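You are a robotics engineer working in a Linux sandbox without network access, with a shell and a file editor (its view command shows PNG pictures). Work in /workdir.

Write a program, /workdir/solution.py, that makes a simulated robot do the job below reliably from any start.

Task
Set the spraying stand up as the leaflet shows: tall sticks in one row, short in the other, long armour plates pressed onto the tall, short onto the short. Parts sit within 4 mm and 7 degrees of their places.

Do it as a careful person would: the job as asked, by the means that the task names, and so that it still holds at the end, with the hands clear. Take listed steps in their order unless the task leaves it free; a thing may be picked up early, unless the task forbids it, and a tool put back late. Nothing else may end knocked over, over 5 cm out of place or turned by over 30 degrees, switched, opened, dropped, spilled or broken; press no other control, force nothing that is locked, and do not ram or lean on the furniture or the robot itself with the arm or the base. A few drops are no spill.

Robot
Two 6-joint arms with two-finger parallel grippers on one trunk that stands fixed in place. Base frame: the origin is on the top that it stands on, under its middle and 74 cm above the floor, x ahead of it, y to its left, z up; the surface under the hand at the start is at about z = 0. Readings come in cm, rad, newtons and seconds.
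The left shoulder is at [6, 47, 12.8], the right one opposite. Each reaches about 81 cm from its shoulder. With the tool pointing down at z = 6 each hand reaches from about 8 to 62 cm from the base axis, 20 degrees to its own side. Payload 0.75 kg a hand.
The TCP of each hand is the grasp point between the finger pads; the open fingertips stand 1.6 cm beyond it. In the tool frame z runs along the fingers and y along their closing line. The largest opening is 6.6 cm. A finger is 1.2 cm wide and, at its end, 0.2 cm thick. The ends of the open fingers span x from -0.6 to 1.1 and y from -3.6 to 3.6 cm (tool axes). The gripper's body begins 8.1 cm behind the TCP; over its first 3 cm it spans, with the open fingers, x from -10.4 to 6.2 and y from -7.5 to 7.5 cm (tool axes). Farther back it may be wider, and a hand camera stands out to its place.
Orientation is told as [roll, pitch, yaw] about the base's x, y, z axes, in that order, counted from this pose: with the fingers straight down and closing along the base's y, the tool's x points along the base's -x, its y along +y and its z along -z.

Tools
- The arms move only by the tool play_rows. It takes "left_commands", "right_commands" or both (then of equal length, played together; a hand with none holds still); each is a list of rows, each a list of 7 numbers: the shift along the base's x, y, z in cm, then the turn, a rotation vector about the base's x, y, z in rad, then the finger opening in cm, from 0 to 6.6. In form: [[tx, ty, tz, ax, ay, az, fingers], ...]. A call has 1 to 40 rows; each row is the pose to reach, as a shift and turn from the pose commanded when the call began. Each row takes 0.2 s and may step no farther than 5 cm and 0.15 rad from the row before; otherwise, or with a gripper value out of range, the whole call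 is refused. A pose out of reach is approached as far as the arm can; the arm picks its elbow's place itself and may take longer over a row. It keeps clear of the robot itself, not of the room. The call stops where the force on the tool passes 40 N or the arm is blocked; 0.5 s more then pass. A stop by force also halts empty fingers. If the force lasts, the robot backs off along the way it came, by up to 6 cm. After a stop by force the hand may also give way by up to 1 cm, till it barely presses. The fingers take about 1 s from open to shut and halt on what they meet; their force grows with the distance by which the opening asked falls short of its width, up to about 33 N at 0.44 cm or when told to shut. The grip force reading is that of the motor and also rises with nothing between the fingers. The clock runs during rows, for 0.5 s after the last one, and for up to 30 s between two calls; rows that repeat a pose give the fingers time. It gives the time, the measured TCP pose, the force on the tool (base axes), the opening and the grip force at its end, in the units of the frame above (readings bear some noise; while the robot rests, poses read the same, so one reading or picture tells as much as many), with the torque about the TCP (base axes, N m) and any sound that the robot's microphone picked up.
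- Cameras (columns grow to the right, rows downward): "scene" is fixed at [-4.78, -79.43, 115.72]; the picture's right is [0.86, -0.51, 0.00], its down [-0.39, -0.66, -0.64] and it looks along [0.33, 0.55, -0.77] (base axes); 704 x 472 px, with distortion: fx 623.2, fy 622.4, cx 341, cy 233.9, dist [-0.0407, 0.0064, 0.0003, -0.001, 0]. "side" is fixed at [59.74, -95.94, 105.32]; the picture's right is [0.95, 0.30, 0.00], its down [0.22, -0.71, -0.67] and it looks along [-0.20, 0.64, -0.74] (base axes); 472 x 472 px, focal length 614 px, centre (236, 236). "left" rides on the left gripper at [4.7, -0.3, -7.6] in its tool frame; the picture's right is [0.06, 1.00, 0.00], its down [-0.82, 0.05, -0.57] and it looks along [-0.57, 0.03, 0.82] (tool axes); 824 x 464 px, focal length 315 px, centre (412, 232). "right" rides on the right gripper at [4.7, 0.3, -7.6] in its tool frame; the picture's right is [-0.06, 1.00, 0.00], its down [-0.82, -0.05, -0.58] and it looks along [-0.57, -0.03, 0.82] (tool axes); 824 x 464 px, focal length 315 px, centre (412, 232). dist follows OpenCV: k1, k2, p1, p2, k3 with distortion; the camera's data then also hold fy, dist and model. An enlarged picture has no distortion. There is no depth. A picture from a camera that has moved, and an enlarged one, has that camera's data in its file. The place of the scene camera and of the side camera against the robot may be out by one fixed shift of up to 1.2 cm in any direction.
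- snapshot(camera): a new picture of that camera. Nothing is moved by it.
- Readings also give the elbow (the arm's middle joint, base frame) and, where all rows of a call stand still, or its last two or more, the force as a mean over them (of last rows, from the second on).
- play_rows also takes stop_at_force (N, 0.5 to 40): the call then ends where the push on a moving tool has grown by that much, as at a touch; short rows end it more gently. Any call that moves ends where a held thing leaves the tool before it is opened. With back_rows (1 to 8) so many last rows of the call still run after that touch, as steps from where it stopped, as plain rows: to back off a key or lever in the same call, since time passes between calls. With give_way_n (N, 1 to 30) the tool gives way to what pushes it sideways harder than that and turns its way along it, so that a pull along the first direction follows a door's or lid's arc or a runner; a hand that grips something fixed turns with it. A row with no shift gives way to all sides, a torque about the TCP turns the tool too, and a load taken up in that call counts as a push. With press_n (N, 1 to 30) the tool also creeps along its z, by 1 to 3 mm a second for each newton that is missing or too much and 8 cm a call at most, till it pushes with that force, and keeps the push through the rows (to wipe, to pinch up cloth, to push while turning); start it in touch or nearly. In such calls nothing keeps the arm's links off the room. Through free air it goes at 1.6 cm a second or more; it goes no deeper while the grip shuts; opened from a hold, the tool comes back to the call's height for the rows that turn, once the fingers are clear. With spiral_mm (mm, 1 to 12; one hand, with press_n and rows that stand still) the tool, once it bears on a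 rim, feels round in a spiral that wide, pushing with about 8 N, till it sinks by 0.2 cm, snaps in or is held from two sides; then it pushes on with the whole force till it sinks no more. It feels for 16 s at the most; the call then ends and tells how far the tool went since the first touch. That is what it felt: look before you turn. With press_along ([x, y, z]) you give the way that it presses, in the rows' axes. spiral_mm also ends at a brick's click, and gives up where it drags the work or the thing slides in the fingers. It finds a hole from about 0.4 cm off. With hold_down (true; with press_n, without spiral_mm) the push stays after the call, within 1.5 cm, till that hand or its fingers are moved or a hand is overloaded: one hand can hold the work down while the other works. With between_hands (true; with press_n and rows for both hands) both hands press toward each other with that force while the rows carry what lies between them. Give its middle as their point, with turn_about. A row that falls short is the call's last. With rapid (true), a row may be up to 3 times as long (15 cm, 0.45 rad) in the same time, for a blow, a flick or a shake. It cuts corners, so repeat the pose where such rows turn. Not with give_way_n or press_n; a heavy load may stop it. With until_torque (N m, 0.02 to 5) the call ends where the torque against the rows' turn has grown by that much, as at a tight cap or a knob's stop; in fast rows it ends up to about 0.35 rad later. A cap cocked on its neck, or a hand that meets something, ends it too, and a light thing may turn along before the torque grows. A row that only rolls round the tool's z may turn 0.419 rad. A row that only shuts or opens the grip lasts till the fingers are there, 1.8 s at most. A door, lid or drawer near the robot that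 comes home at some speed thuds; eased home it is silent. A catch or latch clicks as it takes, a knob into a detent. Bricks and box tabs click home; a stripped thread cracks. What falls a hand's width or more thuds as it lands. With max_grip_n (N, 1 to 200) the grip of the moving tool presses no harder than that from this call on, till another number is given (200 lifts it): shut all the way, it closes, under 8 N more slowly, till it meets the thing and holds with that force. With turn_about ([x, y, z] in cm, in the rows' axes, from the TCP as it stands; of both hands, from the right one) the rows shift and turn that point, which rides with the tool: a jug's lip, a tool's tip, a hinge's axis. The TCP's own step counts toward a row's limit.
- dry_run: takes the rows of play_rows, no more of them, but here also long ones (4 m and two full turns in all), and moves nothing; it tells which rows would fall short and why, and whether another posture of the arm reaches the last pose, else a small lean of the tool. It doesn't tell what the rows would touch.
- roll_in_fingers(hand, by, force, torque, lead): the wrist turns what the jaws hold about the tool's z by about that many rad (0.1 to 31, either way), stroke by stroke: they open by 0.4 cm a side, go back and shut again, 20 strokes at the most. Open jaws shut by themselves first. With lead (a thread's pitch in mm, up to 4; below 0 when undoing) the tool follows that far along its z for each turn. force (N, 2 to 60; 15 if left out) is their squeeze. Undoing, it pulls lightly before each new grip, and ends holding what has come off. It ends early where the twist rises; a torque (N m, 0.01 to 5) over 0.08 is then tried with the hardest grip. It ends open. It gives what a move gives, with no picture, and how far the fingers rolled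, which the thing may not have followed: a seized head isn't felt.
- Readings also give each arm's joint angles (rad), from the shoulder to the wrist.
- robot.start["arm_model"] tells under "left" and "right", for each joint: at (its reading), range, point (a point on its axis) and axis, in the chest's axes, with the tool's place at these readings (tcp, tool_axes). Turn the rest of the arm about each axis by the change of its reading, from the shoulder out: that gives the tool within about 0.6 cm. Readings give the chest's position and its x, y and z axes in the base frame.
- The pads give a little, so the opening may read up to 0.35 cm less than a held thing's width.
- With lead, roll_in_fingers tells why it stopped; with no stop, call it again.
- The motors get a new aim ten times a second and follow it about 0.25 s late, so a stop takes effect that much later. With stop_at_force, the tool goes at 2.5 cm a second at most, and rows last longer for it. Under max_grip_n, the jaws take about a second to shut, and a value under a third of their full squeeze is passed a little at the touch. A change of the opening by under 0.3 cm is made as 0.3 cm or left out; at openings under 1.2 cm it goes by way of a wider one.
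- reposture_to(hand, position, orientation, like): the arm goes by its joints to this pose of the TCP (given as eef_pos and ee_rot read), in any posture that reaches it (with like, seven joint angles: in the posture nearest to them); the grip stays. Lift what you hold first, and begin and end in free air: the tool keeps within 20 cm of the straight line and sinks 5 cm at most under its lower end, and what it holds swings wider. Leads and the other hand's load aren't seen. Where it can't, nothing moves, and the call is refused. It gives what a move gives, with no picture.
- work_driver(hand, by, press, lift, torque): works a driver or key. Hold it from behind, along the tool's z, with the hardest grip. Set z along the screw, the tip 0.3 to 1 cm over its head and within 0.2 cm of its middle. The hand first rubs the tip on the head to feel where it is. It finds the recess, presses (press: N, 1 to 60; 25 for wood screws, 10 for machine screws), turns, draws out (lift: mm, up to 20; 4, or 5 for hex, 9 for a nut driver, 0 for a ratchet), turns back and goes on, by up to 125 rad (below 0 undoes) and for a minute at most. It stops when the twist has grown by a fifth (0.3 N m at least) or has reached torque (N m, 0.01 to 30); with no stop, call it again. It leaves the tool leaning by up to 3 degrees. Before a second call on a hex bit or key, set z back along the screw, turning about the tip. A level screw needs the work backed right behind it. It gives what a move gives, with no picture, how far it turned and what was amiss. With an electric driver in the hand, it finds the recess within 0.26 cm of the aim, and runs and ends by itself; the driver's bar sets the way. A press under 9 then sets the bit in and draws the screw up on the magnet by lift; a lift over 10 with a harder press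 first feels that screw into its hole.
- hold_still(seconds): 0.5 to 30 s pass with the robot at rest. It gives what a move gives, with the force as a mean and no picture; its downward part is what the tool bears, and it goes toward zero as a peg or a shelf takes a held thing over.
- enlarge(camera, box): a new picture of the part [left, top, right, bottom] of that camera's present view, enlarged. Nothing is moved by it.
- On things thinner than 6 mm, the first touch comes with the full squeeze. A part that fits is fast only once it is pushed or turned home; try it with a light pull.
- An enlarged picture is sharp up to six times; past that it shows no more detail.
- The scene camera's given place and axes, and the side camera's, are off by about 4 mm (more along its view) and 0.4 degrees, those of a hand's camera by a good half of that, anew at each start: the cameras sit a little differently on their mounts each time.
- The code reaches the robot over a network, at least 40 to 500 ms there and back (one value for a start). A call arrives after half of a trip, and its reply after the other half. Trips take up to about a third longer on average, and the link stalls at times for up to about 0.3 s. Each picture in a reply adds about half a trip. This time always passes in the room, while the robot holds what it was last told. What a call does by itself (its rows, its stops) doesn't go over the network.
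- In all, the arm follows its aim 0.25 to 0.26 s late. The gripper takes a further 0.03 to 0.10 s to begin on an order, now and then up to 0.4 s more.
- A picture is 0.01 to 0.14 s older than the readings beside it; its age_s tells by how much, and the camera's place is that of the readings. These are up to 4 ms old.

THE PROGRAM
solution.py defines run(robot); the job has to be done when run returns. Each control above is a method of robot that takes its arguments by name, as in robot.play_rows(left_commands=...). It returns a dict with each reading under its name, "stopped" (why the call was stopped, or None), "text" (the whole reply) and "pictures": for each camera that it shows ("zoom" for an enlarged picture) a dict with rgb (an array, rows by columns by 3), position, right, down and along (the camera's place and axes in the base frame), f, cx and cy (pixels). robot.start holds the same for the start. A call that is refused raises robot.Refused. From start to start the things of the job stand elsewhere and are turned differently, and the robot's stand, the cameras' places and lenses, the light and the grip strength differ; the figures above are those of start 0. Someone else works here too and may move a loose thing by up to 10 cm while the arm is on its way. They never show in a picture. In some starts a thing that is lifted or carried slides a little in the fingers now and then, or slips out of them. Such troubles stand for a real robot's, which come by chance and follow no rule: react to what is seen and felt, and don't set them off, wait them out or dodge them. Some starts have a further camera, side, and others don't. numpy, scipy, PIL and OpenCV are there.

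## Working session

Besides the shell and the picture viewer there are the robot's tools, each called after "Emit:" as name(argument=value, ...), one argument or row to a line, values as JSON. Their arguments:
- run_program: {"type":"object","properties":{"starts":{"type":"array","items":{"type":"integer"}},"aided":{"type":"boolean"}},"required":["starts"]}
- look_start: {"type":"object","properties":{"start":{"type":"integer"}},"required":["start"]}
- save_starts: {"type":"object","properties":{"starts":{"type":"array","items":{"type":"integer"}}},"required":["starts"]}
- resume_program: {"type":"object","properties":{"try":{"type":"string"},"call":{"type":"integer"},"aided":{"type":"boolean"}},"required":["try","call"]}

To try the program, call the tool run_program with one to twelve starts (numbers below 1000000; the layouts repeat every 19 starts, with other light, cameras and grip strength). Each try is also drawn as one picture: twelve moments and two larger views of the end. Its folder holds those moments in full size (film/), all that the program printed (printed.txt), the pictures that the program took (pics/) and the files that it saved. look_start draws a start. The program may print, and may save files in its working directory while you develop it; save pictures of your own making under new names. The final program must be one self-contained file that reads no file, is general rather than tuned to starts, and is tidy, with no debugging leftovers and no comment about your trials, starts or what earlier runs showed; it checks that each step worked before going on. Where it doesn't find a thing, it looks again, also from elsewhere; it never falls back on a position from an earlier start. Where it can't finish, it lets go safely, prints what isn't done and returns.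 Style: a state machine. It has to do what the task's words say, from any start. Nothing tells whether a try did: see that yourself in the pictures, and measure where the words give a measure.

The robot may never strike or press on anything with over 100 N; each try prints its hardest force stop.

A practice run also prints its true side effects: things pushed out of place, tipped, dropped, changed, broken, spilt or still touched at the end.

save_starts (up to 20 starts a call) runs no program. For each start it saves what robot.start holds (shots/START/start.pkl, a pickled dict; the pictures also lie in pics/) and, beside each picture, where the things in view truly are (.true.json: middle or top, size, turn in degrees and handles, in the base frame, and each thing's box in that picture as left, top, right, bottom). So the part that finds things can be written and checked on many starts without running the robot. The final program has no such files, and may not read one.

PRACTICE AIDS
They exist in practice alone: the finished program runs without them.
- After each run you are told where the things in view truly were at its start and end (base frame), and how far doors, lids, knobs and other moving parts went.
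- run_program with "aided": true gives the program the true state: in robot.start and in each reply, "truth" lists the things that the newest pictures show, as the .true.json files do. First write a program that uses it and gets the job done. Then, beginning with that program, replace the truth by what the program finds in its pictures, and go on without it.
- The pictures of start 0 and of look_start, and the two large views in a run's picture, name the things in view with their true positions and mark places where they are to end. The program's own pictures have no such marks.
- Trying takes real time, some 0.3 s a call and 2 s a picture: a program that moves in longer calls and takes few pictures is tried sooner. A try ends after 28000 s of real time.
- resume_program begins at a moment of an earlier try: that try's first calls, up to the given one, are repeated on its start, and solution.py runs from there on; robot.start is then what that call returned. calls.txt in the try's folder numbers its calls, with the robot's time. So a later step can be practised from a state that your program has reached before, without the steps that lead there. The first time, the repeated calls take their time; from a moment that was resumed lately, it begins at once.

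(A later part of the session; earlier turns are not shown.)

Emit:
run_program(
  starts=[19,21,23,24,26,27,28,29,31,33,34,36],
  aided=true,
)

```text
start 19: the program ran to its end; ended at 986 s after 438 calls; force stops 0; side effects: none; picture: runs/047_start19/film.png
truly, at the start (base frame, cm): tall painting stick middle [44.0, 9.0, 6.1], turned -90.0 degrees; tall painting stick middle [44.0, 14.0, 6.1], turned -90.0 degrees; tall painting stick middle [44.0, 19.0, 6.1], turned -90.0 degrees; tall painting stick middle [44.0, 24.0, 6.1], turned -90.0 degrees; short painting stick middle [44.0, -29.0, 4.6], turned -90.0 degrees; short painting stick middle [44.0, -34.0, 4.6], turned -90.0 degrees; short painting stick middle [44.0, -39.0, 4.6], turned -90.0 degrees; short painting stick middle [44.0, -44.0, 4.6], turned -90.0 degrees; long bent armour plate middle [35.1, 4.6, 1.5], turned -14.0 degrees; long bent armour plate middle [48.5, 31.4, 1.0], turned -19.0 degrees; long bent armour plate middle [15.6, -7.0, 0.7], turned -141.0 degrees; long bent armour plate middle [25.6, 23.4, 1.5], turned 119.0 degrees; short bent armour plate middle [38.7, -24.5, 1.5], turned 83.0 degrees; short bent armour plate middle [46.2, -48.2, 1.5], turned 133.0 degrees; short bent armour plate middle [23.2, -6.7, 1.5], turned 99.0 degrees; short bent armour plate middle [27.6, -32.7, 1.5], turned 81.0 degrees
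truly, at the end (base frame, cm): tall painting stick middle [53.2, -4.7, 0.6], turned -170.0 degrees; tall painting stick middle [44.2, -7.3, 6.5], turned -165.0 degrees; tall painting stick middle [44.2, -12.7, 6.5], turned -134.0 degrees; tall painting stick middle [44.2, -1.9, 6.5], turned -119.0 degrees; short painting stick middle [44.0, -29.0, 4.6], turned -90.0 degrees; short painting stick middle [44.0, -34.0, 4.6], turned -90.0 degrees; short painting stick middle [44.0, -39.0, 4.6], turned -90.0 degrees; short painting stick middle [44.0, -44.0, 4.6], turned -90.0 degrees; long bent armour plate middle [35.1, 4.6, 1.5], turned -14.0 degrees; long bent armour plate middle [48.5, 31.4, 1.0], turned -19.0 degrees; long bent armour plate middle [15.6, -7.0, 0.7], turned -141.0 degrees; long bent armour plate middle [25.6, 23.4, 1.5], turned 118.0 degrees; short bent armour plate middle [38.7, -24.5, 1.5], turned 83.0 degrees; short bent armour plate middle [46.2, -48.2, 1.5], turned 133.0 degrees; short bent armour plate middle [23.2, -6.7, 1.5], turned 99.0 degrees; short bent armour plate middle [27.6, -32.7, 1.5], turned 81.0 degrees
the tall stick does not show where it was
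no tall stick is in sight and in reach
no tall stick is in sight and in reach
tall stick 1, long plate 1, long plate 2, long plate 3, long plate 4, 
real 1276 cpu 248 troubles 25

start 21: the program ran to its end; ended at 401 s after 193 calls; force stops 0; side effects: none; picture: runs/047_start21/film.png
truly, at the start (base frame, cm): tall painting stick middle [44.0, 14.0, 6.1], turned -90.0 degrees; tall painting stick middle [44.0, 19.0, 6.1], turned -90.0 degrees; tall painting stick middle [44.0, 24.0, 6.1], turned -90.0 degrees; tall painting stick middle [44.0, 29.0, 6.1], turned -90.0 degrees; short painting stick middle [44.0, -24.0, 4.6], turned -90.0 degrees; short painting stick middle [44.0, -29.0, 4.6], turned -90.0 degrees; short painting stick middle [44.0, -34.0, 4.6], turned -90.0 degrees; short painting stick middle [44.0, -39.0, 4.6], turned -90.0 degrees; long bent armour plate middle [31.5, 5.7, 1.5], turned -90.0 degrees; long bent armour plate middle [42.5, 36.6, 1.0], turned 13.0 degrees; long bent armour plate middle [25.2, 26.9, 1.5], turned -85.0 degrees; long bent armour plate middle [21.2, 9.3, 1.5], turned 76.0 degrees; short bent armour plate middle [46.3, -19.3, 1.5], turned -40.0 degrees; short bent armour plate middle [51.9, -45.4, 0.7], turned 114.0 degrees; short bent armour plate middle [24.2, -7.6, 1.5], turned -27.0 degrees; short bent armour plate middle [17.2, -32.3, 0.7], turned -89.0 degrees
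truly, at the end (base frame, cm): tall painting stick middle [44.1, -13.1, 6.5], turned -106.0 degrees; tall painting stick middle [44.1, -7.7, 6.5], turned -89.0 degrees; tall painting stick middle [44.1, -2.2, 6.5], turned -134.0 degrees; tall painting stick middle [44.2, 3.1, 6.5], turned -90.0 degrees; short painting stick middle [44.0, -24.0, 4.6], turned -90.0 degrees; short painting stick middle [44.0, -29.0, 4.6], turned -90.0 degrees; short painting stick middle [44.0, -34.0, 4.6], turned -90.0 degrees; short painting stick middle [44.0, -39.0, 4.6], turned -90.0 degrees; long bent armour plate middle [31.5, 5.7, 1.5], turned -90.0 degrees; long bent armour plate middle [42.5, 36.8, 0.7], turned 12.0 degrees; long bent armour plate middle [25.2, 26.9, 1.5], turned -85.0 degrees; long bent armour plate middle [21.2, 9.3, 1.5], turned 76.0 degrees; short bent armour plate middle [46.3, -19.3, 1.5], turned -40.0 degrees; short bent armour plate middle [51.9, -45.4, 0.7], turned 114.0 degrees; short bent armour plate middle [31.9, -4.6, 1.5], turned -1.0 degrees; short bent armour plate middle [17.2, -32.3, 0.7], turned -89.0 degrees
long plate 1, long plate 2, long plate 3, long plate 4, short stick 1,
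real 657 cpu 77 troubles 0

start 23: the program ran to its end; ended at 378 s after 185 calls; force stops 0; side effects: none; picture: runs/047_start23/film.png
truly, at the start (base frame, cm): tall painting stick middle [44.0, 14.0, 6.1], turned -90.0 degrees; tall painting stick middle [44.0, 19.0, 6.1], turned -90.0 degrees; tall painting stick middle [44.0, 24.0, 6.1], turned -90.0 degrees; tall painting stick middle [44.0, 29.0, 6.1], turned -90.0 degrees; short painting stick middle [44.0, -24.0, 4.6], turned -90.0 degrees; short painting stick middle [44.0, -29.0, 4.6], turned -90.0 degrees; short painting stick middle [44.0, -34.0, 4.6], turned -90.0 degrees; short painting stick middle [44.0, -39.0, 4.6], turned -90.0 degrees; long bent armour plate middle [48.8, 10.3, 1.5], turned 17.0 degrees; long bent armour plate middle [48.5, 29.0, 1.5], turned -104.0 degrees; long bent armour plate middle [23.6, 12.1, 1.5], turned -68.0 degrees; long bent armour plate middle [25.0, 31.0, 1.5], turned -83.0 degrees; short bent armour plate middle [32.4, 0.0, 1.5], turned -25.0 degrees; short bent armour plate middle [48.1, -40.4, 1.5], turned -4.0 degrees; short bent armour plate middle [21.2, -11.2, 1.5], turned 87.0 degrees; short bent armour plate middle [20.7, -29.8, 1.5], turned -22.0 degrees
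truly, at the end (base frame, cm): tall painting stick middle [44.1, -13.1, 6.5], turned -78.0 degrees; tall painting stick middle [44.2, -7.7, 6.5], turned -105.0 degrees; tall painting stick middle [44.1, -2.3, 6.5], turned -133.0 degrees; tall painting stick middle [44.2, 3.1, 6.5], turned -90.0 degrees; short painting stick middle [44.0, -24.0, 4.6], turned -90.0 degrees; short painting stick middle [44.0, -29.0, 4.6], turned -90.0 degrees; short painting stick middle [44.0, -34.0, 4.6], turned -90.0 degrees; short painting stick middle [44.0, -39.0, 4.6], turned -90.0 degrees; long bent armour plate middle [48.8, 10.3, 1.5], turned 17.0 degrees; long bent armour plate middle [48.5, 29.0, 1.5], turned -104.0 degrees; long bent armour plate middle [23.6, 12.1, 1.5], turned -68.0 degrees; long bent armour plate middle [25.0, 31.0, 1.5], turned -83.0 degrees; short bent armour plate middle [32.4, 0.0, 1.5], turned -25.0 degrees; short bent armour plate middle [48.1, -40.4, 1.5], turned -4.0 degrees; short bent armour plate middle [21.2, -11.2, 1.5], turned 87.0 degrees; short bent armour plate middle [20.7, -29.8, 1.5], turned -22.0 degrees
long plate 1, long plate 2, long plate 3, long plate 4, short stick 1,
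real 663 cpu 86 troubles 0

start 24: the program ran to its end; ended at 377 s after 187 calls; force stops 0; side effects: none; picture: runs/047_start24/film.png
truly, at the start (base frame, cm): tall painting stick middle [39.0, 19.0, 6.1], turned -90.0 degrees; tall painting stick middle [39.0, 24.0, 6.1], turned -90.0 degrees; tall painting stick middle [39.0, 29.0, 6.1], turned -90.0 degrees; tall painting stick middle [39.0, 34.0, 6.1], turned -90.0 degrees; short painting stick middle [39.0, -19.0, 4.6], turned -90.0 degrees; short painting stick middle [39.0, -24.0, 4.6], turned -90.0 degrees; short painting stick middle [39.0, -29.0, 4.6], turned -90.0 degrees; short painting stick middle [39.0, -34.0, 4.6], turned -90.0 degrees; long bent armour plate middle [47.0, 17.8, 0.9], turned 73.0 degrees; long bent armour plate middle [47.1, 38.3, 0.9], turned 110.0 degrees; long bent armour plate middle [21.8, 37.2, 1.5], turned 17.0 degrees; long bent armour plate middle [24.9, 0.0, 1.5], turned -59.0 degrees; short bent armour plate middle [26.9, -16.5, 1.5], turned -110.0 degrees; short bent armour plate middle [43.9, -39.0, 1.5], turned 174.0 degrees; short bent armour plate middle [18.0, 5.7, 1.5], turned -161.0 degrees; short bent armour plate middle [21.7, -29.6, 1.5], turned -146.0 degrees
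truly, at the end (base frame, cm): tall painting stick middle [39.1, -8.1, 6.5], turned 57.0 degrees; tall painting stick middle [39.2, 8.0, 6.5], turned -78.0 degrees; tall painting stick middle [39.2, -2.7, 6.5], turned -79.0 degrees; tall painting stick middle [39.2, 2.6, 6.5], turned -120.0 degrees; short painting stick middle [39.0, -19.0, 4.6], turned -90.0 degrees; short painting stick middle [39.0, -24.0, 4.6], turned -90.0 degrees; short painting stick middle [39.0, -29.0, 4.6], turned -90.0 degrees; short painting stick middle [39.0, -34.0, 4.6], turned -90.0 degrees; long bent armour plate middle [47.0, 17.8, 0.9], turned 73.0 degrees; long bent armour plate middle [47.1, 38.3, 0.9], turned 110.0 degrees; long bent armour plate middle [21.8, 37.2, 1.5], turned 17.0 degrees; long bent armour plate middle [24.9, 0.0, 1.5], turned -59.0 degrees; short bent armour plate middle [26.9, -16.5, 1.5], turned -110.0 degrees; short bent armour plate middle [43.9, -39.0, 1.5], turned 174.0 degrees; short bent armour plate middle [18.0, 5.7, 1.5], turned -161.0 degrees; short bent armour plate middle [21.7, -29.6, 1.5], turned -146.0 degrees
the tall stick does not show where it was
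long plate 1, long plate 2, long plate 3, long plate 4, short stick 1,
real 640 cpu 86 troubles 1

start 26: the program ran to its end; ended at 1070 s after 364 calls; force stops 0; side effects: none; picture: runs/047_start26/film.png
truly, at the start (base frame, cm): tall painting stick middle [44.0, 19.0, 6.1], turned -90.0 degrees; tall painting stick middle [44.0, 24.0, 6.1], turned -90.0 degrees; tall painting stick middle [44.0, 29.0, 6.1], turned -90.0 degrees; tall painting stick middle [44.0, 34.0, 6.1], turned -90.0 degrees; short painting stick middle [44.0, -19.0, 4.6], turned -90.0 degrees; short painting stick middle [44.0, -24.0, 4.6], turned -90.0 degrees; short painting stick middle [44.0, -29.0, 4.6], turned -90.0 degrees; short painting stick middle [44.0, -34.0, 4.6], turned -90.0 degrees; long bent armour plate middle [38.9, 16.5, 1.5], turned 111.0 degrees; long bent armour plate middle [52.7, 27.8, 0.9], turned -116.0 degrees; long bent armour plate middle [28.1, -9.2, 1.5], turned -151.0 degrees; long bent armour plate middle [21.8, 16.7, 1.5], turned 123.0 degrees; short bent armour plate middle [31.7, -0.6, 1.5], turned -16.0 degrees; short bent armour plate middle [42.8, -40.7, 1.2], turned -117.0 degrees; short bent armour plate middle [24.9, -1.0, 1.5], turned -122.0 degrees; short bent armour plate middle [30.0, -23.4, 1.5], turned -44.0 degrees
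truly, at the end (base frame, cm): tall painting stick middle [54.0, -9.9, 0.6], turned 0.0 degrees; tall painting stick middle [44.2, 8.2, 6.5], turned -76.0 degrees; tall painting stick middle [44.2, -2.6, 6.5], turned -129.0 degrees; tall painting stick middle [44.2, 2.8, 6.5], turned -120.0 degrees; short painting stick middle [44.0, -19.0, 4.6], turned -90.0 degrees; short painting stick middle [44.0, -24.0, 4.6], turned -90.0 degrees; short painting stick middle [44.0, -29.0, 4.6], turned -90.0 degrees; short painting stick middle [44.0, -34.0, 4.6], turned -90.0 degrees; long bent armour plate middle [38.9, 16.5, 1.5], turned 111.0 degrees; long bent armour plate middle [52.7, 27.8, 0.9], turned -116.0 degrees; long bent armour plate middle [28.1, -9.2, 1.5], turned -151.0 degrees; long bent armour plate middle [21.8, 16.7, 1.5], turned 123.0 degrees; short bent armour plate middle [31.7, -0.6, 1.5], turned -16.0 degrees; short bent armour plate middle [42.8, -40.7, 1.2], turned -117.0 degrees; short bent armour plate middle [24.9, -1.0, 1.5], turned -122.0 degrees; short bent armour plate middle [30.0, -23.4, 1.5], turned -44.0 degrees
no tall stick is in sight and in reach
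no tall stick is in sight and in reach
no tall stick is in sight and in reach
tall stick 1, long plate 1, long plate 2, long plate 3, long plate 4, 
real 1199 cpu 247 troubles 24

start 27: the program ran to its end; ended at 500 s after 211 calls; force stops 0; side effects: none; picture: runs/047_start27/film.png
truly, at the start (base frame, cm): tall painting stick middle [44.0, 14.0, 6.1], turned -90.0 degrees; tall painting stick middle [44.0, 19.0, 6.1], turned -90.0 degrees; tall painting stick middle [44.0, 24.0, 6.1], turned -90.0 degrees; tall painting stick middle [44.0, 29.0, 6.1], turned -90.0 degrees; short painting stick middle [44.0, -24.0, 4.6], turned -90.0 degrees; short painting stick middle [44.0, -29.0, 4.6], turned -90.0 degrees; short painting stick middle [44.0, -34.0, 4.6], turned -90.0 degrees; short painting stick middle [44.0, -39.0, 4.6], turned -90.0 degrees; long bent armour plate middle [48.5, 16.5, 1.5], turned -170.0 degrees; long bent armour plate middle [40.4, 34.9, 1.5], turned -123.0 degrees; long bent armour plate middle [24.4, -2.3, 1.5], turned -36.0 degrees; long bent armour plate middle [26.7, 8.0, 1.5], turned 126.0 degrees; short bent armour plate middle [31.3, 1.0, 1.5], turned -11.0 degrees; short bent armour plate middle [37.1, -31.7, 1.5], turned -120.0 degrees; short bent armour plate middle [25.4, -12.4, 1.5], turned -105.0 degrees; short bent armour plate middle [29.3, -36.2, 1.5], turned -48.0 degrees
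truly, at the end (base frame, cm): tall painting stick middle [44.1, -13.1, 6.5], turned -166.0 degrees; tall painting stick middle [44.3, 3.0, 6.5], turned -75.0 degrees; tall painting stick middle [44.2, -7.8, 6.5], turned -87.0 degrees; tall painting stick middle [44.2, -2.3, 6.5], turned -121.0 degrees; short painting stick middle [44.0, -24.0, 4.6], turned -90.0 degrees; short painting stick middle [44.0, -29.0, 4.6], turned -90.0 degrees; short painting stick middle [44.0, -34.0, 4.6], turned -90.0 degrees; short painting stick middle [44.0, -39.0, 4.6], turned -90.0 degrees; long bent armour plate middle [48.5, 16.5, 1.5], turned -170.0 degrees; long bent armour plate middle [40.4, 34.9, 1.5], turned -123.0 degrees; long bent armour plate middle [24.4, -2.3, 1.5], turned -36.0 degrees; long bent armour plate middle [26.7, 8.0, 1.5], turned 126.0 degrees; short bent armour plate middle [31.3, 1.0, 1.5], turned -11.0 degrees; short bent armour plate middle [37.1, -31.7, 1.5], turned -120.0 degrees; short bent armour plate middle [25.4, -12.4, 1.5], turned -105.0 degrees; short bent armour plate middle [29.3, -36.2, 1.5], turned -48.0 degrees
long plate 1, long plate 2, long plate 3, long plate 4, short stick 1,
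real 775 cpu 96 troubles 0

start 28: the program ran to its end; ended at 366 s after 183 calls; force stops 0; side effects: none; picture: runs/047_start28/film.png
truly, at the start (base frame, cm): tall painting stick middle [39.0, 19.0, 6.1], turned -90.0 degrees; tall painting stick middle [39.0, 24.0, 6.1], turned -90.0 degrees; tall painting stick middle [39.0, 29.0, 6.1], turned -90.0 degrees; tall painting stick middle [39.0, 34.0, 6.1], turned -90.0 degrees; short painting stick middle [39.0, -19.0, 4.6], turned -90.0 degrees; short painting stick middle [39.0, -24.0, 4.6], turned -90.0 degrees; short painting stick middle [39.0, -29.0, 4.6], turned -90.0 degrees; short painting stick middle [39.0, -34.0, 4.6], turned -90.0 degrees; long bent armour plate middle [35.1, 18.8, 1.5], turned -111.0 degrees; long bent armour plate middle [30.2, 31.9, 1.5], turned 99.0 degrees; long bent armour plate middle [23.8, -8.5, 1.5], turned -18.0 degrees; long bent armour plate middle [23.3, 4.7, 1.5], turned 25.0 degrees; short bent armour plate middle [47.0, -1.7, 0.9], turned -51.0 degrees; short bent armour plate middle [44.2, -41.5, 0.7], turned 7.0 degrees; short bent armour plate middle [21.5, -21.3, 1.5], turned -46.0 degrees; short bent armour plate middle [13.7, -30.7, 0.9], turned 88.0 degrees
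truly, at the end (base frame, cm): tall painting stick middle [39.0, 19.1, 6.1], turned -110.0 degrees; tall painting stick middle [39.0, 24.0, 6.1], turned -90.0 degrees; tall painting stick middle [39.0, 29.0, 6.1], turned -90.0 degrees; tall painting stick middle [39.0, 34.0, 6.1], turned -90.0 degrees; short painting stick middle [39.0, -19.0, 4.6], turned -90.0 degrees; short painting stick middle [39.0, -24.0, 4.6], turned -90.0 degrees; short painting stick middle [39.0, -29.0, 4.6], turned -90.0 degrees; short painting stick middle [39.0, -34.0, 4.6], turned -90.0 degrees; long bent armour plate middle [27.2, 24.6, 1.5], turned -116.0 degrees; long bent armour plate middle [30.2, 31.9, 1.5], turned 99.0 degrees; long bent armour plate middle [23.8, -8.5, 1.5], turned -18.0 degrees; long bent armour plate middle [23.3, 4.7, 1.5], turned 25.0 degrees; short bent armour plate middle [47.0, -1.7, 0.9], turned -51.0 degrees; short bent armour plate middle [44.2, -41.5, 0.7], turned 7.0 degrees; short bent armour plate middle [21.5, -21.3, 1.5], turned -46.0 degrees; short bent armour plate middle [13.7, -30.7, 0.9], turned 88.0 degrees
no gutter
tall stick 1, tall stick 2, tall stick 3, tall stick 4, long plate 1, 
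real 631 cpu 70 troubles 0

start 29: the program ran to its end; ended at 411 s after 191 calls; force stops 0; side effects: none; picture: runs/047_start29/film.png
truly, at the start (base frame, cm): tall painting stick middle [44.0, 19.0, 6.1], turned -90.0 degrees; tall painting stick middle [44.0, 24.0, 6.1], turned -90.0 degrees; tall painting stick middle [44.0, 29.0, 6.1], turned -90.0 degrees; tall painting stick middle [44.0, 34.0, 6.1], turned -90.0 degrees; short painting stick middle [44.0, -19.0, 4.6], turned -90.0 degrees; short painting stick middle [44.0, -24.0, 4.6], turned -90.0 degrees; short painting stick middle [44.0, -29.0, 4.6], turned -90.0 degrees; short painting stick middle [44.0, -34.0, 4.6], turned -90.0 degrees; long bent armour plate middle [38.9, 18.4, 1.5], turned 8.0 degrees; long bent armour plate middle [52.1, 38.3, 1.0], turned 119.0 degrees; long bent armour plate middle [26.0, -2.2, 1.5], turned 62.0 degrees; short bent armour plate middle [35.6, -20.1, 1.5], turned 171.0 degrees; short bent armour plate middle [33.7, -34.8, 1.5], turned -155.0 degrees; short bent armour plate middle [24.1, -20.1, 1.5], turned 17.0 degrees; short bent armour plate middle [27.5, -34.1, 1.5], turned 45.0 degrees; spraying project board middle [35.5, 0.0, 1.4], turned -90.0 degrees
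truly, at the end (base frame, cm): tall painting stick middle [44.2, -8.1, 6.5], turned -139.0 degrees; tall painting stick middle [44.2, 2.7, 6.5], turned -105.0 degrees; tall painting stick middle [44.2, -2.7, 6.5], turned -133.0 degrees; tall painting stick middle [44.2, 8.1, 6.5], turned -90.0 degrees; short painting stick middle [44.0, -19.0, 4.6], turned -90.0 degrees; short painting stick middle [44.0, -24.0, 4.6], turned -90.0 degrees; short painting stick middle [44.0, -29.0, 4.6], turned -90.0 degrees; short painting stick middle [44.0, -34.0, 4.6], turned -90.0 degrees; long bent armour plate middle [38.9, 18.4, 1.5], turned 8.0 degrees; long bent armour plate middle [52.1, 38.3, 1.0], turned 120.0 degrees; long bent armour plate middle [23.5, 34.3, 1.5], turned 123.0 degrees; long bent armour plate middle [26.0, -2.2, 1.5], turned 62.0 degrees; short bent armour plate middle [35.6, -20.1, 1.5], turned 171.0 degrees; short bent armour plate middle [33.7, -34.8, 1.5], turned -156.0 degrees; short bent armour plate middle [24.1, -20.1, 1.5], turned 17.0 degrees; short bent armour plate middle [27.5, -34.1, 1.5], turned 45.0 degrees
long plate 1, long plate 2, long plate 3, long plate 4, short stick 1,
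real 673 cpu 82 troubles 0

start 31: the program ran to its end; ended at 644 s after 273 calls; force stops 0; side effects: none; picture: runs/047_start31/film.png
truly, at the start (base frame, cm): tall painting stick middle [39.0, 19.0, 6.1], turned -90.0 degrees; tall painting stick middle [39.0, 24.0, 6.1], turned -90.0 degrees; tall painting stick middle [39.0, 29.0, 6.1], turned -90.0 degrees; tall painting stick middle [39.0, 34.0, 6.1], turned -90.0 degrees; short painting stick middle [39.0, -19.0, 4.6], turned -90.0 degrees; short painting stick middle [39.0, -24.0, 4.6], turned -90.0 degrees; short painting stick middle [39.0, -29.0, 4.6], turned -90.0 degrees; short painting stick middle [39.0, -34.0, 4.6], turned -90.0 degrees; long bent armour plate middle [33.8, 15.4, 1.5], turned 25.0 degrees; long bent armour plate middle [46.6, 41.2, 0.7], turned -90.0 degrees; long bent armour plate middle [14.5, -3.3, 1.2], turned 44.0 degrees; long bent armour plate middle [8.5, 14.0, 0.7], turned -43.0 degrees; short bent armour plate middle [44.2, -18.7, 1.5], turned 24.0 degrees; short bent armour plate middle [35.1, -29.5, 1.5], turned -151.0 degrees; short bent armour plate middle [20.1, -9.8, 1.5], turned 131.0 degrees; short bent armour plate middle [18.8, -33.8, 1.5], turned 110.0 degrees
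truly, at the end (base frame, cm): tall painting stick middle [39.2, -8.1, 6.5], turned 58.0 degrees; tall painting stick middle [39.2, -2.7, 6.5], turned -77.0 degrees; tall painting stick middle [39.2, 2.7, 6.5], turned -119.0 degrees; tall painting stick middle [39.2, 8.1, 6.5], turned -90.0 degrees; short painting stick middle [39.0, -19.0, 4.6], turned -90.0 degrees; short painting stick middle [39.0, -24.0, 4.6], turned -90.0 degrees; short painting stick middle [39.0, -29.0, 4.6], turned -90.0 degrees; short painting stick middle [39.0, -34.0, 4.6], turned -90.0 degrees; long bent armour plate middle [33.8, 15.4, 1.5], turned 25.0 degrees; long bent armour plate middle [46.6, 41.2, 0.7], turned -90.0 degrees; long bent armour plate middle [14.4, -3.3, 1.2], turned 44.0 degrees; long bent armour plate middle [8.5, 14.0, 0.7], turned -43.0 degrees; short bent armour plate middle [44.2, -18.7, 1.5], turned 24.0 degrees; short bent armour plate middle [35.1, -29.5, 1.5], turned -151.0 degrees; short bent armour plate middle [20.1, -9.8, 1.5], turned 131.0 degrees; short bent armour plate middle [18.8, -33.8, 1.5], turned 110.0 degrees
no tall stick is in sight and in reach
no tall stick is in sight and in reach
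long plate 1, long plate 2, long plate 3, long plate 4, short stick 1,
real 911 cpu 179 troubles 12

start 33: the program ran to its end; ended at 366 s after 153 calls; force stops 0; side effects: none; picture: runs/047_start33/film.png
truly, at the start (base frame, cm): tall painting stick middle [44.0, 19.0, 6.1], turned -90.0 degrees; tall painting stick middle [44.0, 24.0, 6.1], turned -90.0 degrees; tall painting stick middle [44.0, 29.0, 6.1], turned -90.0 degrees; tall painting stick middle [44.0, 34.0, 6.1], turned -90.0 degrees; short painting stick middle [44.0, -19.0, 4.6], turned -90.0 degrees; short painting stick middle [44.0, -24.0, 4.6], turned -90.0 degrees; short painting stick middle [44.0, -29.0, 4.6], turned -90.0 degrees; short painting stick middle [44.0, -34.0, 4.6], turned -90.0 degrees; long bent armour plate middle [49.6, 12.0, 1.5], turned 90.0 degrees; long bent armour plate middle [37.4, 39.1, 1.5], turned -25.0 degrees; long bent armour plate middle [23.0, -9.2, 1.5], turned 20.0 degrees; long bent armour plate middle [27.6, 30.4, 1.5], turned 125.0 degrees; short bent armour plate middle [43.5, -14.8, 1.5], turned 19.0 degrees; short bent armour plate middle [39.3, -39.3, 1.5], turned -106.0 degrees; short bent armour plate middle [21.1, -2.0, 1.5], turned 168.0 degrees; short bent armour plate middle [14.7, -22.1, 0.7], turned 167.0 degrees
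truly, at the end (base frame, cm): tall painting stick middle [44.1, -2.6, 6.5], turned -120.0 degrees; tall painting stick middle [52.6, 5.8, 0.6], turned -15.0 degrees; tall painting stick middle [44.1, 2.8, 6.5], turned -135.0 degrees; tall painting stick middle [44.2, 8.2, 6.5], turned -90.0 degrees; short painting stick middle [44.0, -19.0, 4.6], turned -90.0 degrees; short painting stick middle [44.0, -24.0, 4.6], turned -90.0 degrees; short painting stick middle [44.0, -29.0, 4.6], turned -90.0 degrees; short painting stick middle [44.0, -34.0, 4.6], turned -90.0 degrees; long bent armour plate middle [49.6, 12.0, 1.5], turned 90.0 degrees; long bent armour plate middle [37.4, 39.1, 1.5], turned -25.0 degrees; long bent armour plate middle [23.0, -9.2, 1.5], turned 20.0 degrees; long bent armour plate middle [27.6, 30.4, 1.5], turned 125.0 degrees; short bent armour plate middle [43.5, -14.8, 1.5], turned 19.0 degrees; short bent armour plate middle [39.3, -39.3, 1.5], turned -106.0 degrees; short bent armour plate middle [21.1, -2.0, 1.5], turned 168.0 degrees; short bent armour plate middle [14.7, -22.1, 0.7], turned 167.0 degrees
no tall stick is in sight and in reach
no tall stick is in sight and in reach
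no tall stick is in sight and in reach
tall stick 1, long plate 1, long plate 2, long plate 3, long plate 4, 
real 681 cpu 116 troubles 24

start 34: the program ran to its end; ended at 373 s after 192 calls; force stops 0; side effects: none; picture: runs/047_start34/film.png
truly, at the start (base frame, cm): tall painting stick middle [44.0, 14.0, 6.1], turned -90.0 degrees; tall painting stick middle [44.0, 19.0, 6.1], turned -90.0 degrees; tall painting stick middle [44.0, 24.0, 6.1], turned -90.0 degrees; tall painting stick middle [44.0, 29.0, 6.1], turned -90.0 degrees; short painting stick middle [44.0, -24.0, 4.6], turned -90.0 degrees; short painting stick middle [44.0, -29.0, 4.6], turned -90.0 degrees; short painting stick middle [44.0, -34.0, 4.6], turned -90.0 degrees; short painting stick middle [44.0, -39.0, 4.6], turned -90.0 degrees; long bent armour plate middle [50.2, 14.8, 1.5], turned 157.0 degrees; long bent armour plate middle [48.8, 23.2, 1.5], turned 69.0 degrees; long bent armour plate middle [27.3, -16.2, 1.5], turned -99.0 degrees; long bent armour plate middle [14.9, 11.4, 0.7], turned 29.0 degrees; short bent armour plate middle [32.2, -19.4, 1.5], turned 68.0 degrees; short bent armour plate middle [40.8, -29.5, 1.5], turned -111.0 degrees; short bent armour plate middle [14.3, -4.5, 0.7], turned -17.0 degrees; short bent armour plate middle [17.1, -30.2, 0.7], turned 35.0 degrees
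truly, at the end (base frame, cm): tall painting stick middle [44.1, -13.1, 6.5], turned -111.0 degrees; tall painting stick middle [44.2, -7.7, 6.5], turned -91.0 degrees; tall painting stick middle [44.1, -2.2, 6.5], turned -79.0 degrees; tall painting stick middle [44.2, 3.1, 6.5], turned -90.0 degrees; short painting stick middle [44.0, -24.0, 4.6], turned -90.0 degrees; short painting stick middle [44.0, -29.0, 4.6], turned -90.0 degrees; short painting stick middle [44.0, -34.0, 4.6], turned -90.0 degrees; short painting stick middle [44.0, -39.0, 4.6], turned -90.0 degrees; long bent armour plate middle [50.2, 14.8, 1.5], turned 157.0 degrees; long bent armour plate middle [48.8, 23.2, 1.5], turned 69.0 degrees; long bent armour plate middle [27.3, -16.2, 1.5], turned -99.0 degrees; long bent armour plate middle [14.9, 11.4, 0.7], turned 29.0 degrees; short bent armour plate middle [32.2, -19.4, 1.5], turned 68.0 degrees; short bent armour plate middle [40.8, -29.5, 1.5], turned -111.0 degrees; short bent armour plate middle [14.3, -4.5, 0.7], turned -17.0 degrees; short bent armour plate middle [17.1, -30.2, 0.7], turned 35.0 degrees
long plate 1, long plate 2, long plate 3, long plate 4, short stick 1,
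real 630 cpu 76 troubles 0

start 36: the program ran to its end; ended at 758 s after 346 calls; force stops 0; side effects: none; picture: runs/047_start36/film.png
truly, at the start (base frame, cm): tall painting stick middle [44.0, 9.0, 6.1], turned -90.0 degrees; tall painting stick middle [44.0, 14.0, 6.1], turned -90.0 degrees; tall painting stick middle [44.0, 19.0, 6.1], turned -90.0 degrees; tall painting stick middle [44.0, 24.0, 6.1], turned -90.0 degrees; short painting stick middle [44.0, -29.0, 4.6], turned -90.0 degrees; short painting stick middle [44.0, -34.0, 4.6], turned -90.0 degrees; short painting stick middle [44.0, -39.0, 4.6], turned -90.0 degrees; short painting stick middle [44.0, -44.0, 4.6], turned -90.0 degrees; long bent armour plate middle [35.1, 10.7, 1.5], turned 46.0 degrees; long bent armour plate middle [39.8, 20.8, 1.5], turned 168.0 degrees; long bent armour plate middle [24.7, -1.9, 1.5], turned -89.0 degrees; long bent armour plate middle [30.0, -12.5, 1.5], turned 22.0 degrees; short bent armour plate middle [47.7, -26.6, 1.5], turned 128.0 degrees; short bent armour plate middle [35.3, -47.0, 1.5], turned 169.0 degrees; short bent armour plate middle [19.5, -16.3, 1.1], turned -171.0 degrees; short bent armour plate middle [23.6, -40.6, 1.5], turned 172.0 degrees
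truly, at the end (base frame, cm): tall painting stick middle [44.1, -18.1, 6.5], turned -59.0 degrees; tall painting stick middle [44.1, -12.7, 6.5], turned -31.0 degrees; tall painting stick middle [44.1, -7.2, 6.5], turned -105.0 degrees; tall painting stick middle [44.1, -1.8, 6.5], turned -119.0 degrees; short painting stick middle [44.0, -29.0, 4.6], turned -90.0 degrees; short painting stick middle [44.0, -34.0, 4.6], turned -90.0 degrees; short painting stick middle [44.0, -39.0, 4.6], turned -90.0 degrees; short painting stick middle [44.0, -44.0, 4.6], turned -90.0 degrees; long bent armour plate middle [35.1, 10.7, 1.5], turned 46.0 degrees; long bent armour plate middle [39.8, 20.8, 1.5], turned 168.0 degrees; long bent armour plate middle [24.7, -1.9, 1.5], turned -89.0 degrees; long bent armour plate middle [30.0, -12.5, 1.5], turned 22.0 degrees; short bent armour plate middle [47.7, -26.6, 1.5], turned 128.0 degrees; short bent armour plate middle [35.3, -47.0, 1.5], turned 169.0 degrees; short bent armour plate middle [19.4, -16.3, 1.1], turned -172.0 degrees; short bent armour plate middle [23.6, -40.6, 1.5], turned 171.0 degrees
long plate 1, long plate 2, long plate 3, long plate 4, short stick 1,
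real 1144 cpu 139 troubles 0
```

```bash
cd /workdir; ls; ls src dev | head -120; wc -l src/*.py; diff -r src src_045
```

```text
__pycache__
dev
pics
runs
shots
solution.py
src
src_016
src_018
src_019
src_028
src_029
src_030
src_031
src_034
src_038
src_041
src_042
src_043
src_044
src_045
start0
v
dev:
a1.py
a10.py
a11.py
a12.py
a13.py
a14.py
a15.py
a16.py
a17.py
a18.py
a19.py
a2.py
a20.py
a21.py
a22.py
a3.py
a4.py
a5.py
a6.py
a7.py
a8.py
a9.py
b1.py
b2.py
b3.py
b4.py
b5.py
b6.py
b7.py
base.py
build.sh
c1.py
c10.py
c11.py
c12.py
c13.py
c163.py
c163b.py
c2.py
c3.py
c4.py
c5.py
c6.py
c7.py
c8.py
c9.py
d1.py
d2.py
d3.py
d4.py
d5.py
d6.py
d7.py
dbg.py
e1.py
e2.py
e3.py
e4.py
e5.py
e6.py
e7.py
e8.py
ed.py
ed1.py
ed2.py
f1.py
f2.py
f3.py
f4.py
f5.py
f6.py
f7.py
fault.py
fault2.py
fault3.py
fault4.py
g1.py
g10.py
g11.py
g12.py
g13.py
g14.py
g15.py
g16.py
g17.py
g18.py
g2.py
g3.py
g4.py
g5.py
g6.py
g7.py
g8.py
g9.py
h1.py
h2.py
i1.py
j1.py
j2.py
k1.py
k10.py
k11.py
k2.py
k3.py
k4.py
k5.py
k6.py
k7.py
k8.py
k9.py
lib.py
lib_old.py
lv.py
m1.py
m2.py
mkj.py
n1.py
n2.py
n3.py
   140 src/10_head.py
   116 src/20_kin.py
   222 src/25_arm.py
   229 src/30_view.py
   198 src/40_locate.py
   449 src/50_things.py
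   379 src/60_world.py
   389 src/70_plan.py
    99 src/80_hold.py
   537 src/90_job.py
  2758 total
diff -r src/50_things.py src_045/50_things.py
74c74
<         by_tips = [(grasp((self.high - 2.4) * EZ, 0, lean, 0.15), width, 1.5, 0 < lean < 70)
---
>         by_tips = [(grasp((self.high - 2.4) * EZ, 0, lean, 0.15), width, 1.5, lean < 70)
81,83c81
<         rolled = [(grasp(z * EZ, roll, lean, 0.15), width, 3.5, False) for lean in range(60, 121, 15)
<                   for z in np.linspace(self.low + 0.35, self.high - 0.3, 4) for roll in (-5, 5)]
<         self.grasps = Grasps(high + by_tips + anywhere + askew + rolled)
---
>         self.grasps = Grasps(high + by_tips + anywhere + askew)
diff -r src/70_plan.py src_045/70_plan.py
298,320c298,316
< def find_stroke(room, point, heading, length):
<     """How the shut fingers best push so far from about this point: the cost, the arm, its first and last pose."""
<     random, arm, balls = np.random.default_rng(0), room.arm, hand_balls(0)
<     bounds = {"aside": (-0.45, 0.45), "up": (-0.2, 0.45), "roll": (-0.8, 0.8), "pitch": (-0.8, 0.8), "yaw": (-4, 4)}
<     low, high = np.transpose(list(bounds.values()))
<     tries = random.uniform(low, high, (900, 5))
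<     for spread in (0.12, 0.06, 0.03, 0):
<         tips, tilts = point + tries[:, :2] @ [np.cross(EZ, heading), EZ], tries[:, 2:4] @ [EX, EY]
<         turns = rot(tilts) @ rot(np.outer(tries[:, 4], EZ)) @ tool_rotation(0)
<         starts = np.array([pose(tip - R @ TIPS, R) for tip, R in zip(tips, turns)])
<         ends = shifted(starts, length * heading)
<         q = arm.joints_for([shifted(starts, way * heading) for way in np.linspace(0, length, 6)]
<                            + [backed(T, BACK_OFF * share) for T in (starts, ends) for share in (0.5, 1.0)])
<         gaps, use = np.full(len(tries), -9.0), arm.kin.comfort(q).min(0) > 0.05
<         if use.any():
<             floor, others = room.gaps(q[:, use], balls)
<             gaps[use] = np.minimum(0.5 * np.sign(floor) + 5 * floor, others).min(0)
<         costs = (3 * ramp(gaps, 1.2, 0.0) ** 2 + 20 * np.maximum(0.25 - gaps, 0) + np.linalg.norm(tilts, axis=1)
<                  + np.abs(tries[:, 0]) + 2 * ramp(tries[:, 1], 0, 0.45))
<         best = tries[np.argsort(costs)[:15]]
<         tries = np.vstack([best, random.normal(np.repeat(best, 14, 0), spread * (high - low)).clip(low, high)])
<     k = costs.argmin()
<     return costs[k] if gaps[k] > 0.2 else np.inf, arm, starts[k], ends[k]
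---
> def strokes(world, part, heading, behind, length):
>     """Ways for the shut fingers to start so far behind a part's middle and push it: cost, arm, first and last pose."""
>     random, count = np.random.default_rng(0), 1500
>     tilts = random.normal(0, 20 * DEG, (count, 3)) * [1, 1, 0]
>     turns = rot(tilts) @ rot(np.outer(random.uniform(-np.pi, np.pi, count), EZ)) @ tool_rotation(0)
>     asides, ups = random.uniform(-0.45, 0.45, count), random.uniform(-0.2, 0.45, count)
>     tips = part.centre - behind * heading + np.outer(asides, np.cross(EZ, heading)) + np.outer(ups, EZ)
>     starts = np.array([pose(tip - R @ TIPS, R) for tip, R in zip(tips, turns)])
>     ends = shifted(starts, length * heading)
>     passed = np.array([shifted(starts, way * heading) for way in np.linspace(0, length, 5)]
>                       + [backed(T, BACK_OFF * share) for T in (starts, ends) for share in (0.5, 1.0)])
>     for arm in world.arms:
>         q = arm.joints_for(passed)
>         use = np.flatnonzero(arm.kin.comfort(q).min(0) > 0.05)
>         if len(use):
>             floor, others = Room(world, arm, part).gaps(q[:, use], hand_balls(0))
>             gaps = np.minimum(np.where(floor > 0, 0.5 + 5 * floor, -1), others).min(0)
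>             costs = 3 * ramp(gaps, 1.2, 0.0) ** 2 + np.linalg.norm(tilts[use], axis=1) + 2 * ramp(ups[use], 0, 0.45)
>             yield from ((cost, arm, starts[k], ends[k]) for cost, gap, k in zip(costs, gaps, use) if gap > 0.2)
325c321
<     kind, axis, best = part.kind, unit(part.T[:3, 2] * [1, 1, 0]), (np.inf, None)
---
>     kind, axis, options = part.kind, unit(part.T[:3, 2] * [1, 1, 0]), []
334c330
<         handle = find_handle(world, part, Place(shifted(part.T, length * heading)))
---
>         within_reach = find_handle(world, part, Place(shifted(part.T, length * heading))) is not None
336,341c332,335
<         for arm in world.arms if handle or (gain > 0 and line is axis) else []:
<             behind = part.centre - (half + 0.9) * heading
<             cost, *stroke = find_stroke(Room(world, arm, part), behind, heading, length + 0.55)
<             cost += min(0.3 * handle.cost if handle else np.inf, 8 - 0.4 * gain)
<             best = min(best, (cost, stroke), key=lambda option: option[0])
<     return best[1]
---
>         if within_reach or (gain > 0 and line is axis):
>             options += [((not within_reach) * (4 - 0.4 * gain) + cost, stroke)
>                         for cost, *stroke in strokes(world, part, heading, half + 0.9, length + 0.55)]
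>     return min(options, key=lambda option: option[0])[1] if options else None
diff -r src/90_job.py src_045/90_job.py
32c32
<     MAX_SHOVES = 12
---
>     MAX_SHOVES = 8
40c40
<         self.leg = self.stroke = self.hold = self.place = self.goal = None
---
>         self.leg = self.hold = self.place = self.goal = None
233,236c233,236
<     def next_stroke(self):
<         """A lying stick that can be pushed along, the arm for it and its first and last pose; or None."""
<         lying = [part for part in self.world.loose if isinstance(part.kind, Stick) and not part.upright]
<         return next(((part, *stroke) for part in lying for stroke in [find_shove(self.world, part)] if stroke), None)
---
>     def stuck_stick(self):
>         """A lying stick that can be pushed along, or None."""
>         return next((part for part in self.world.loose if isinstance(part.kind, Stick) and not part.upright
>                      and find_shove(self.world, part)), None)
278,279c278
<         self.stroke = self.next_stroke() if self.shoves < self.MAX_SHOVES else None
<         if self.stroke:
---
>         if self.shoves < self.MAX_SHOVES and self.stuck_stick():
297c296
<         world, (part, arm, start, end) = self.world, self.stroke
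---
>         world, part = self.world, self.stuck_stick()
299a299
>         arm, start, end = find_shove(world, part)
306c306
<         if np.linalg.norm(part.centre - before[:3, 3]) < 0.45 and abs(part.T[:3, 2] @ before[:3, 2]) > np.cos(5 * DEG):
---
>         if is_near(before, part.T, 0.4, 5 * DEG):
311c311
<             arm.glide(end, speed=0.3)
---
>             arm.glide(end, speed=1.0)
```

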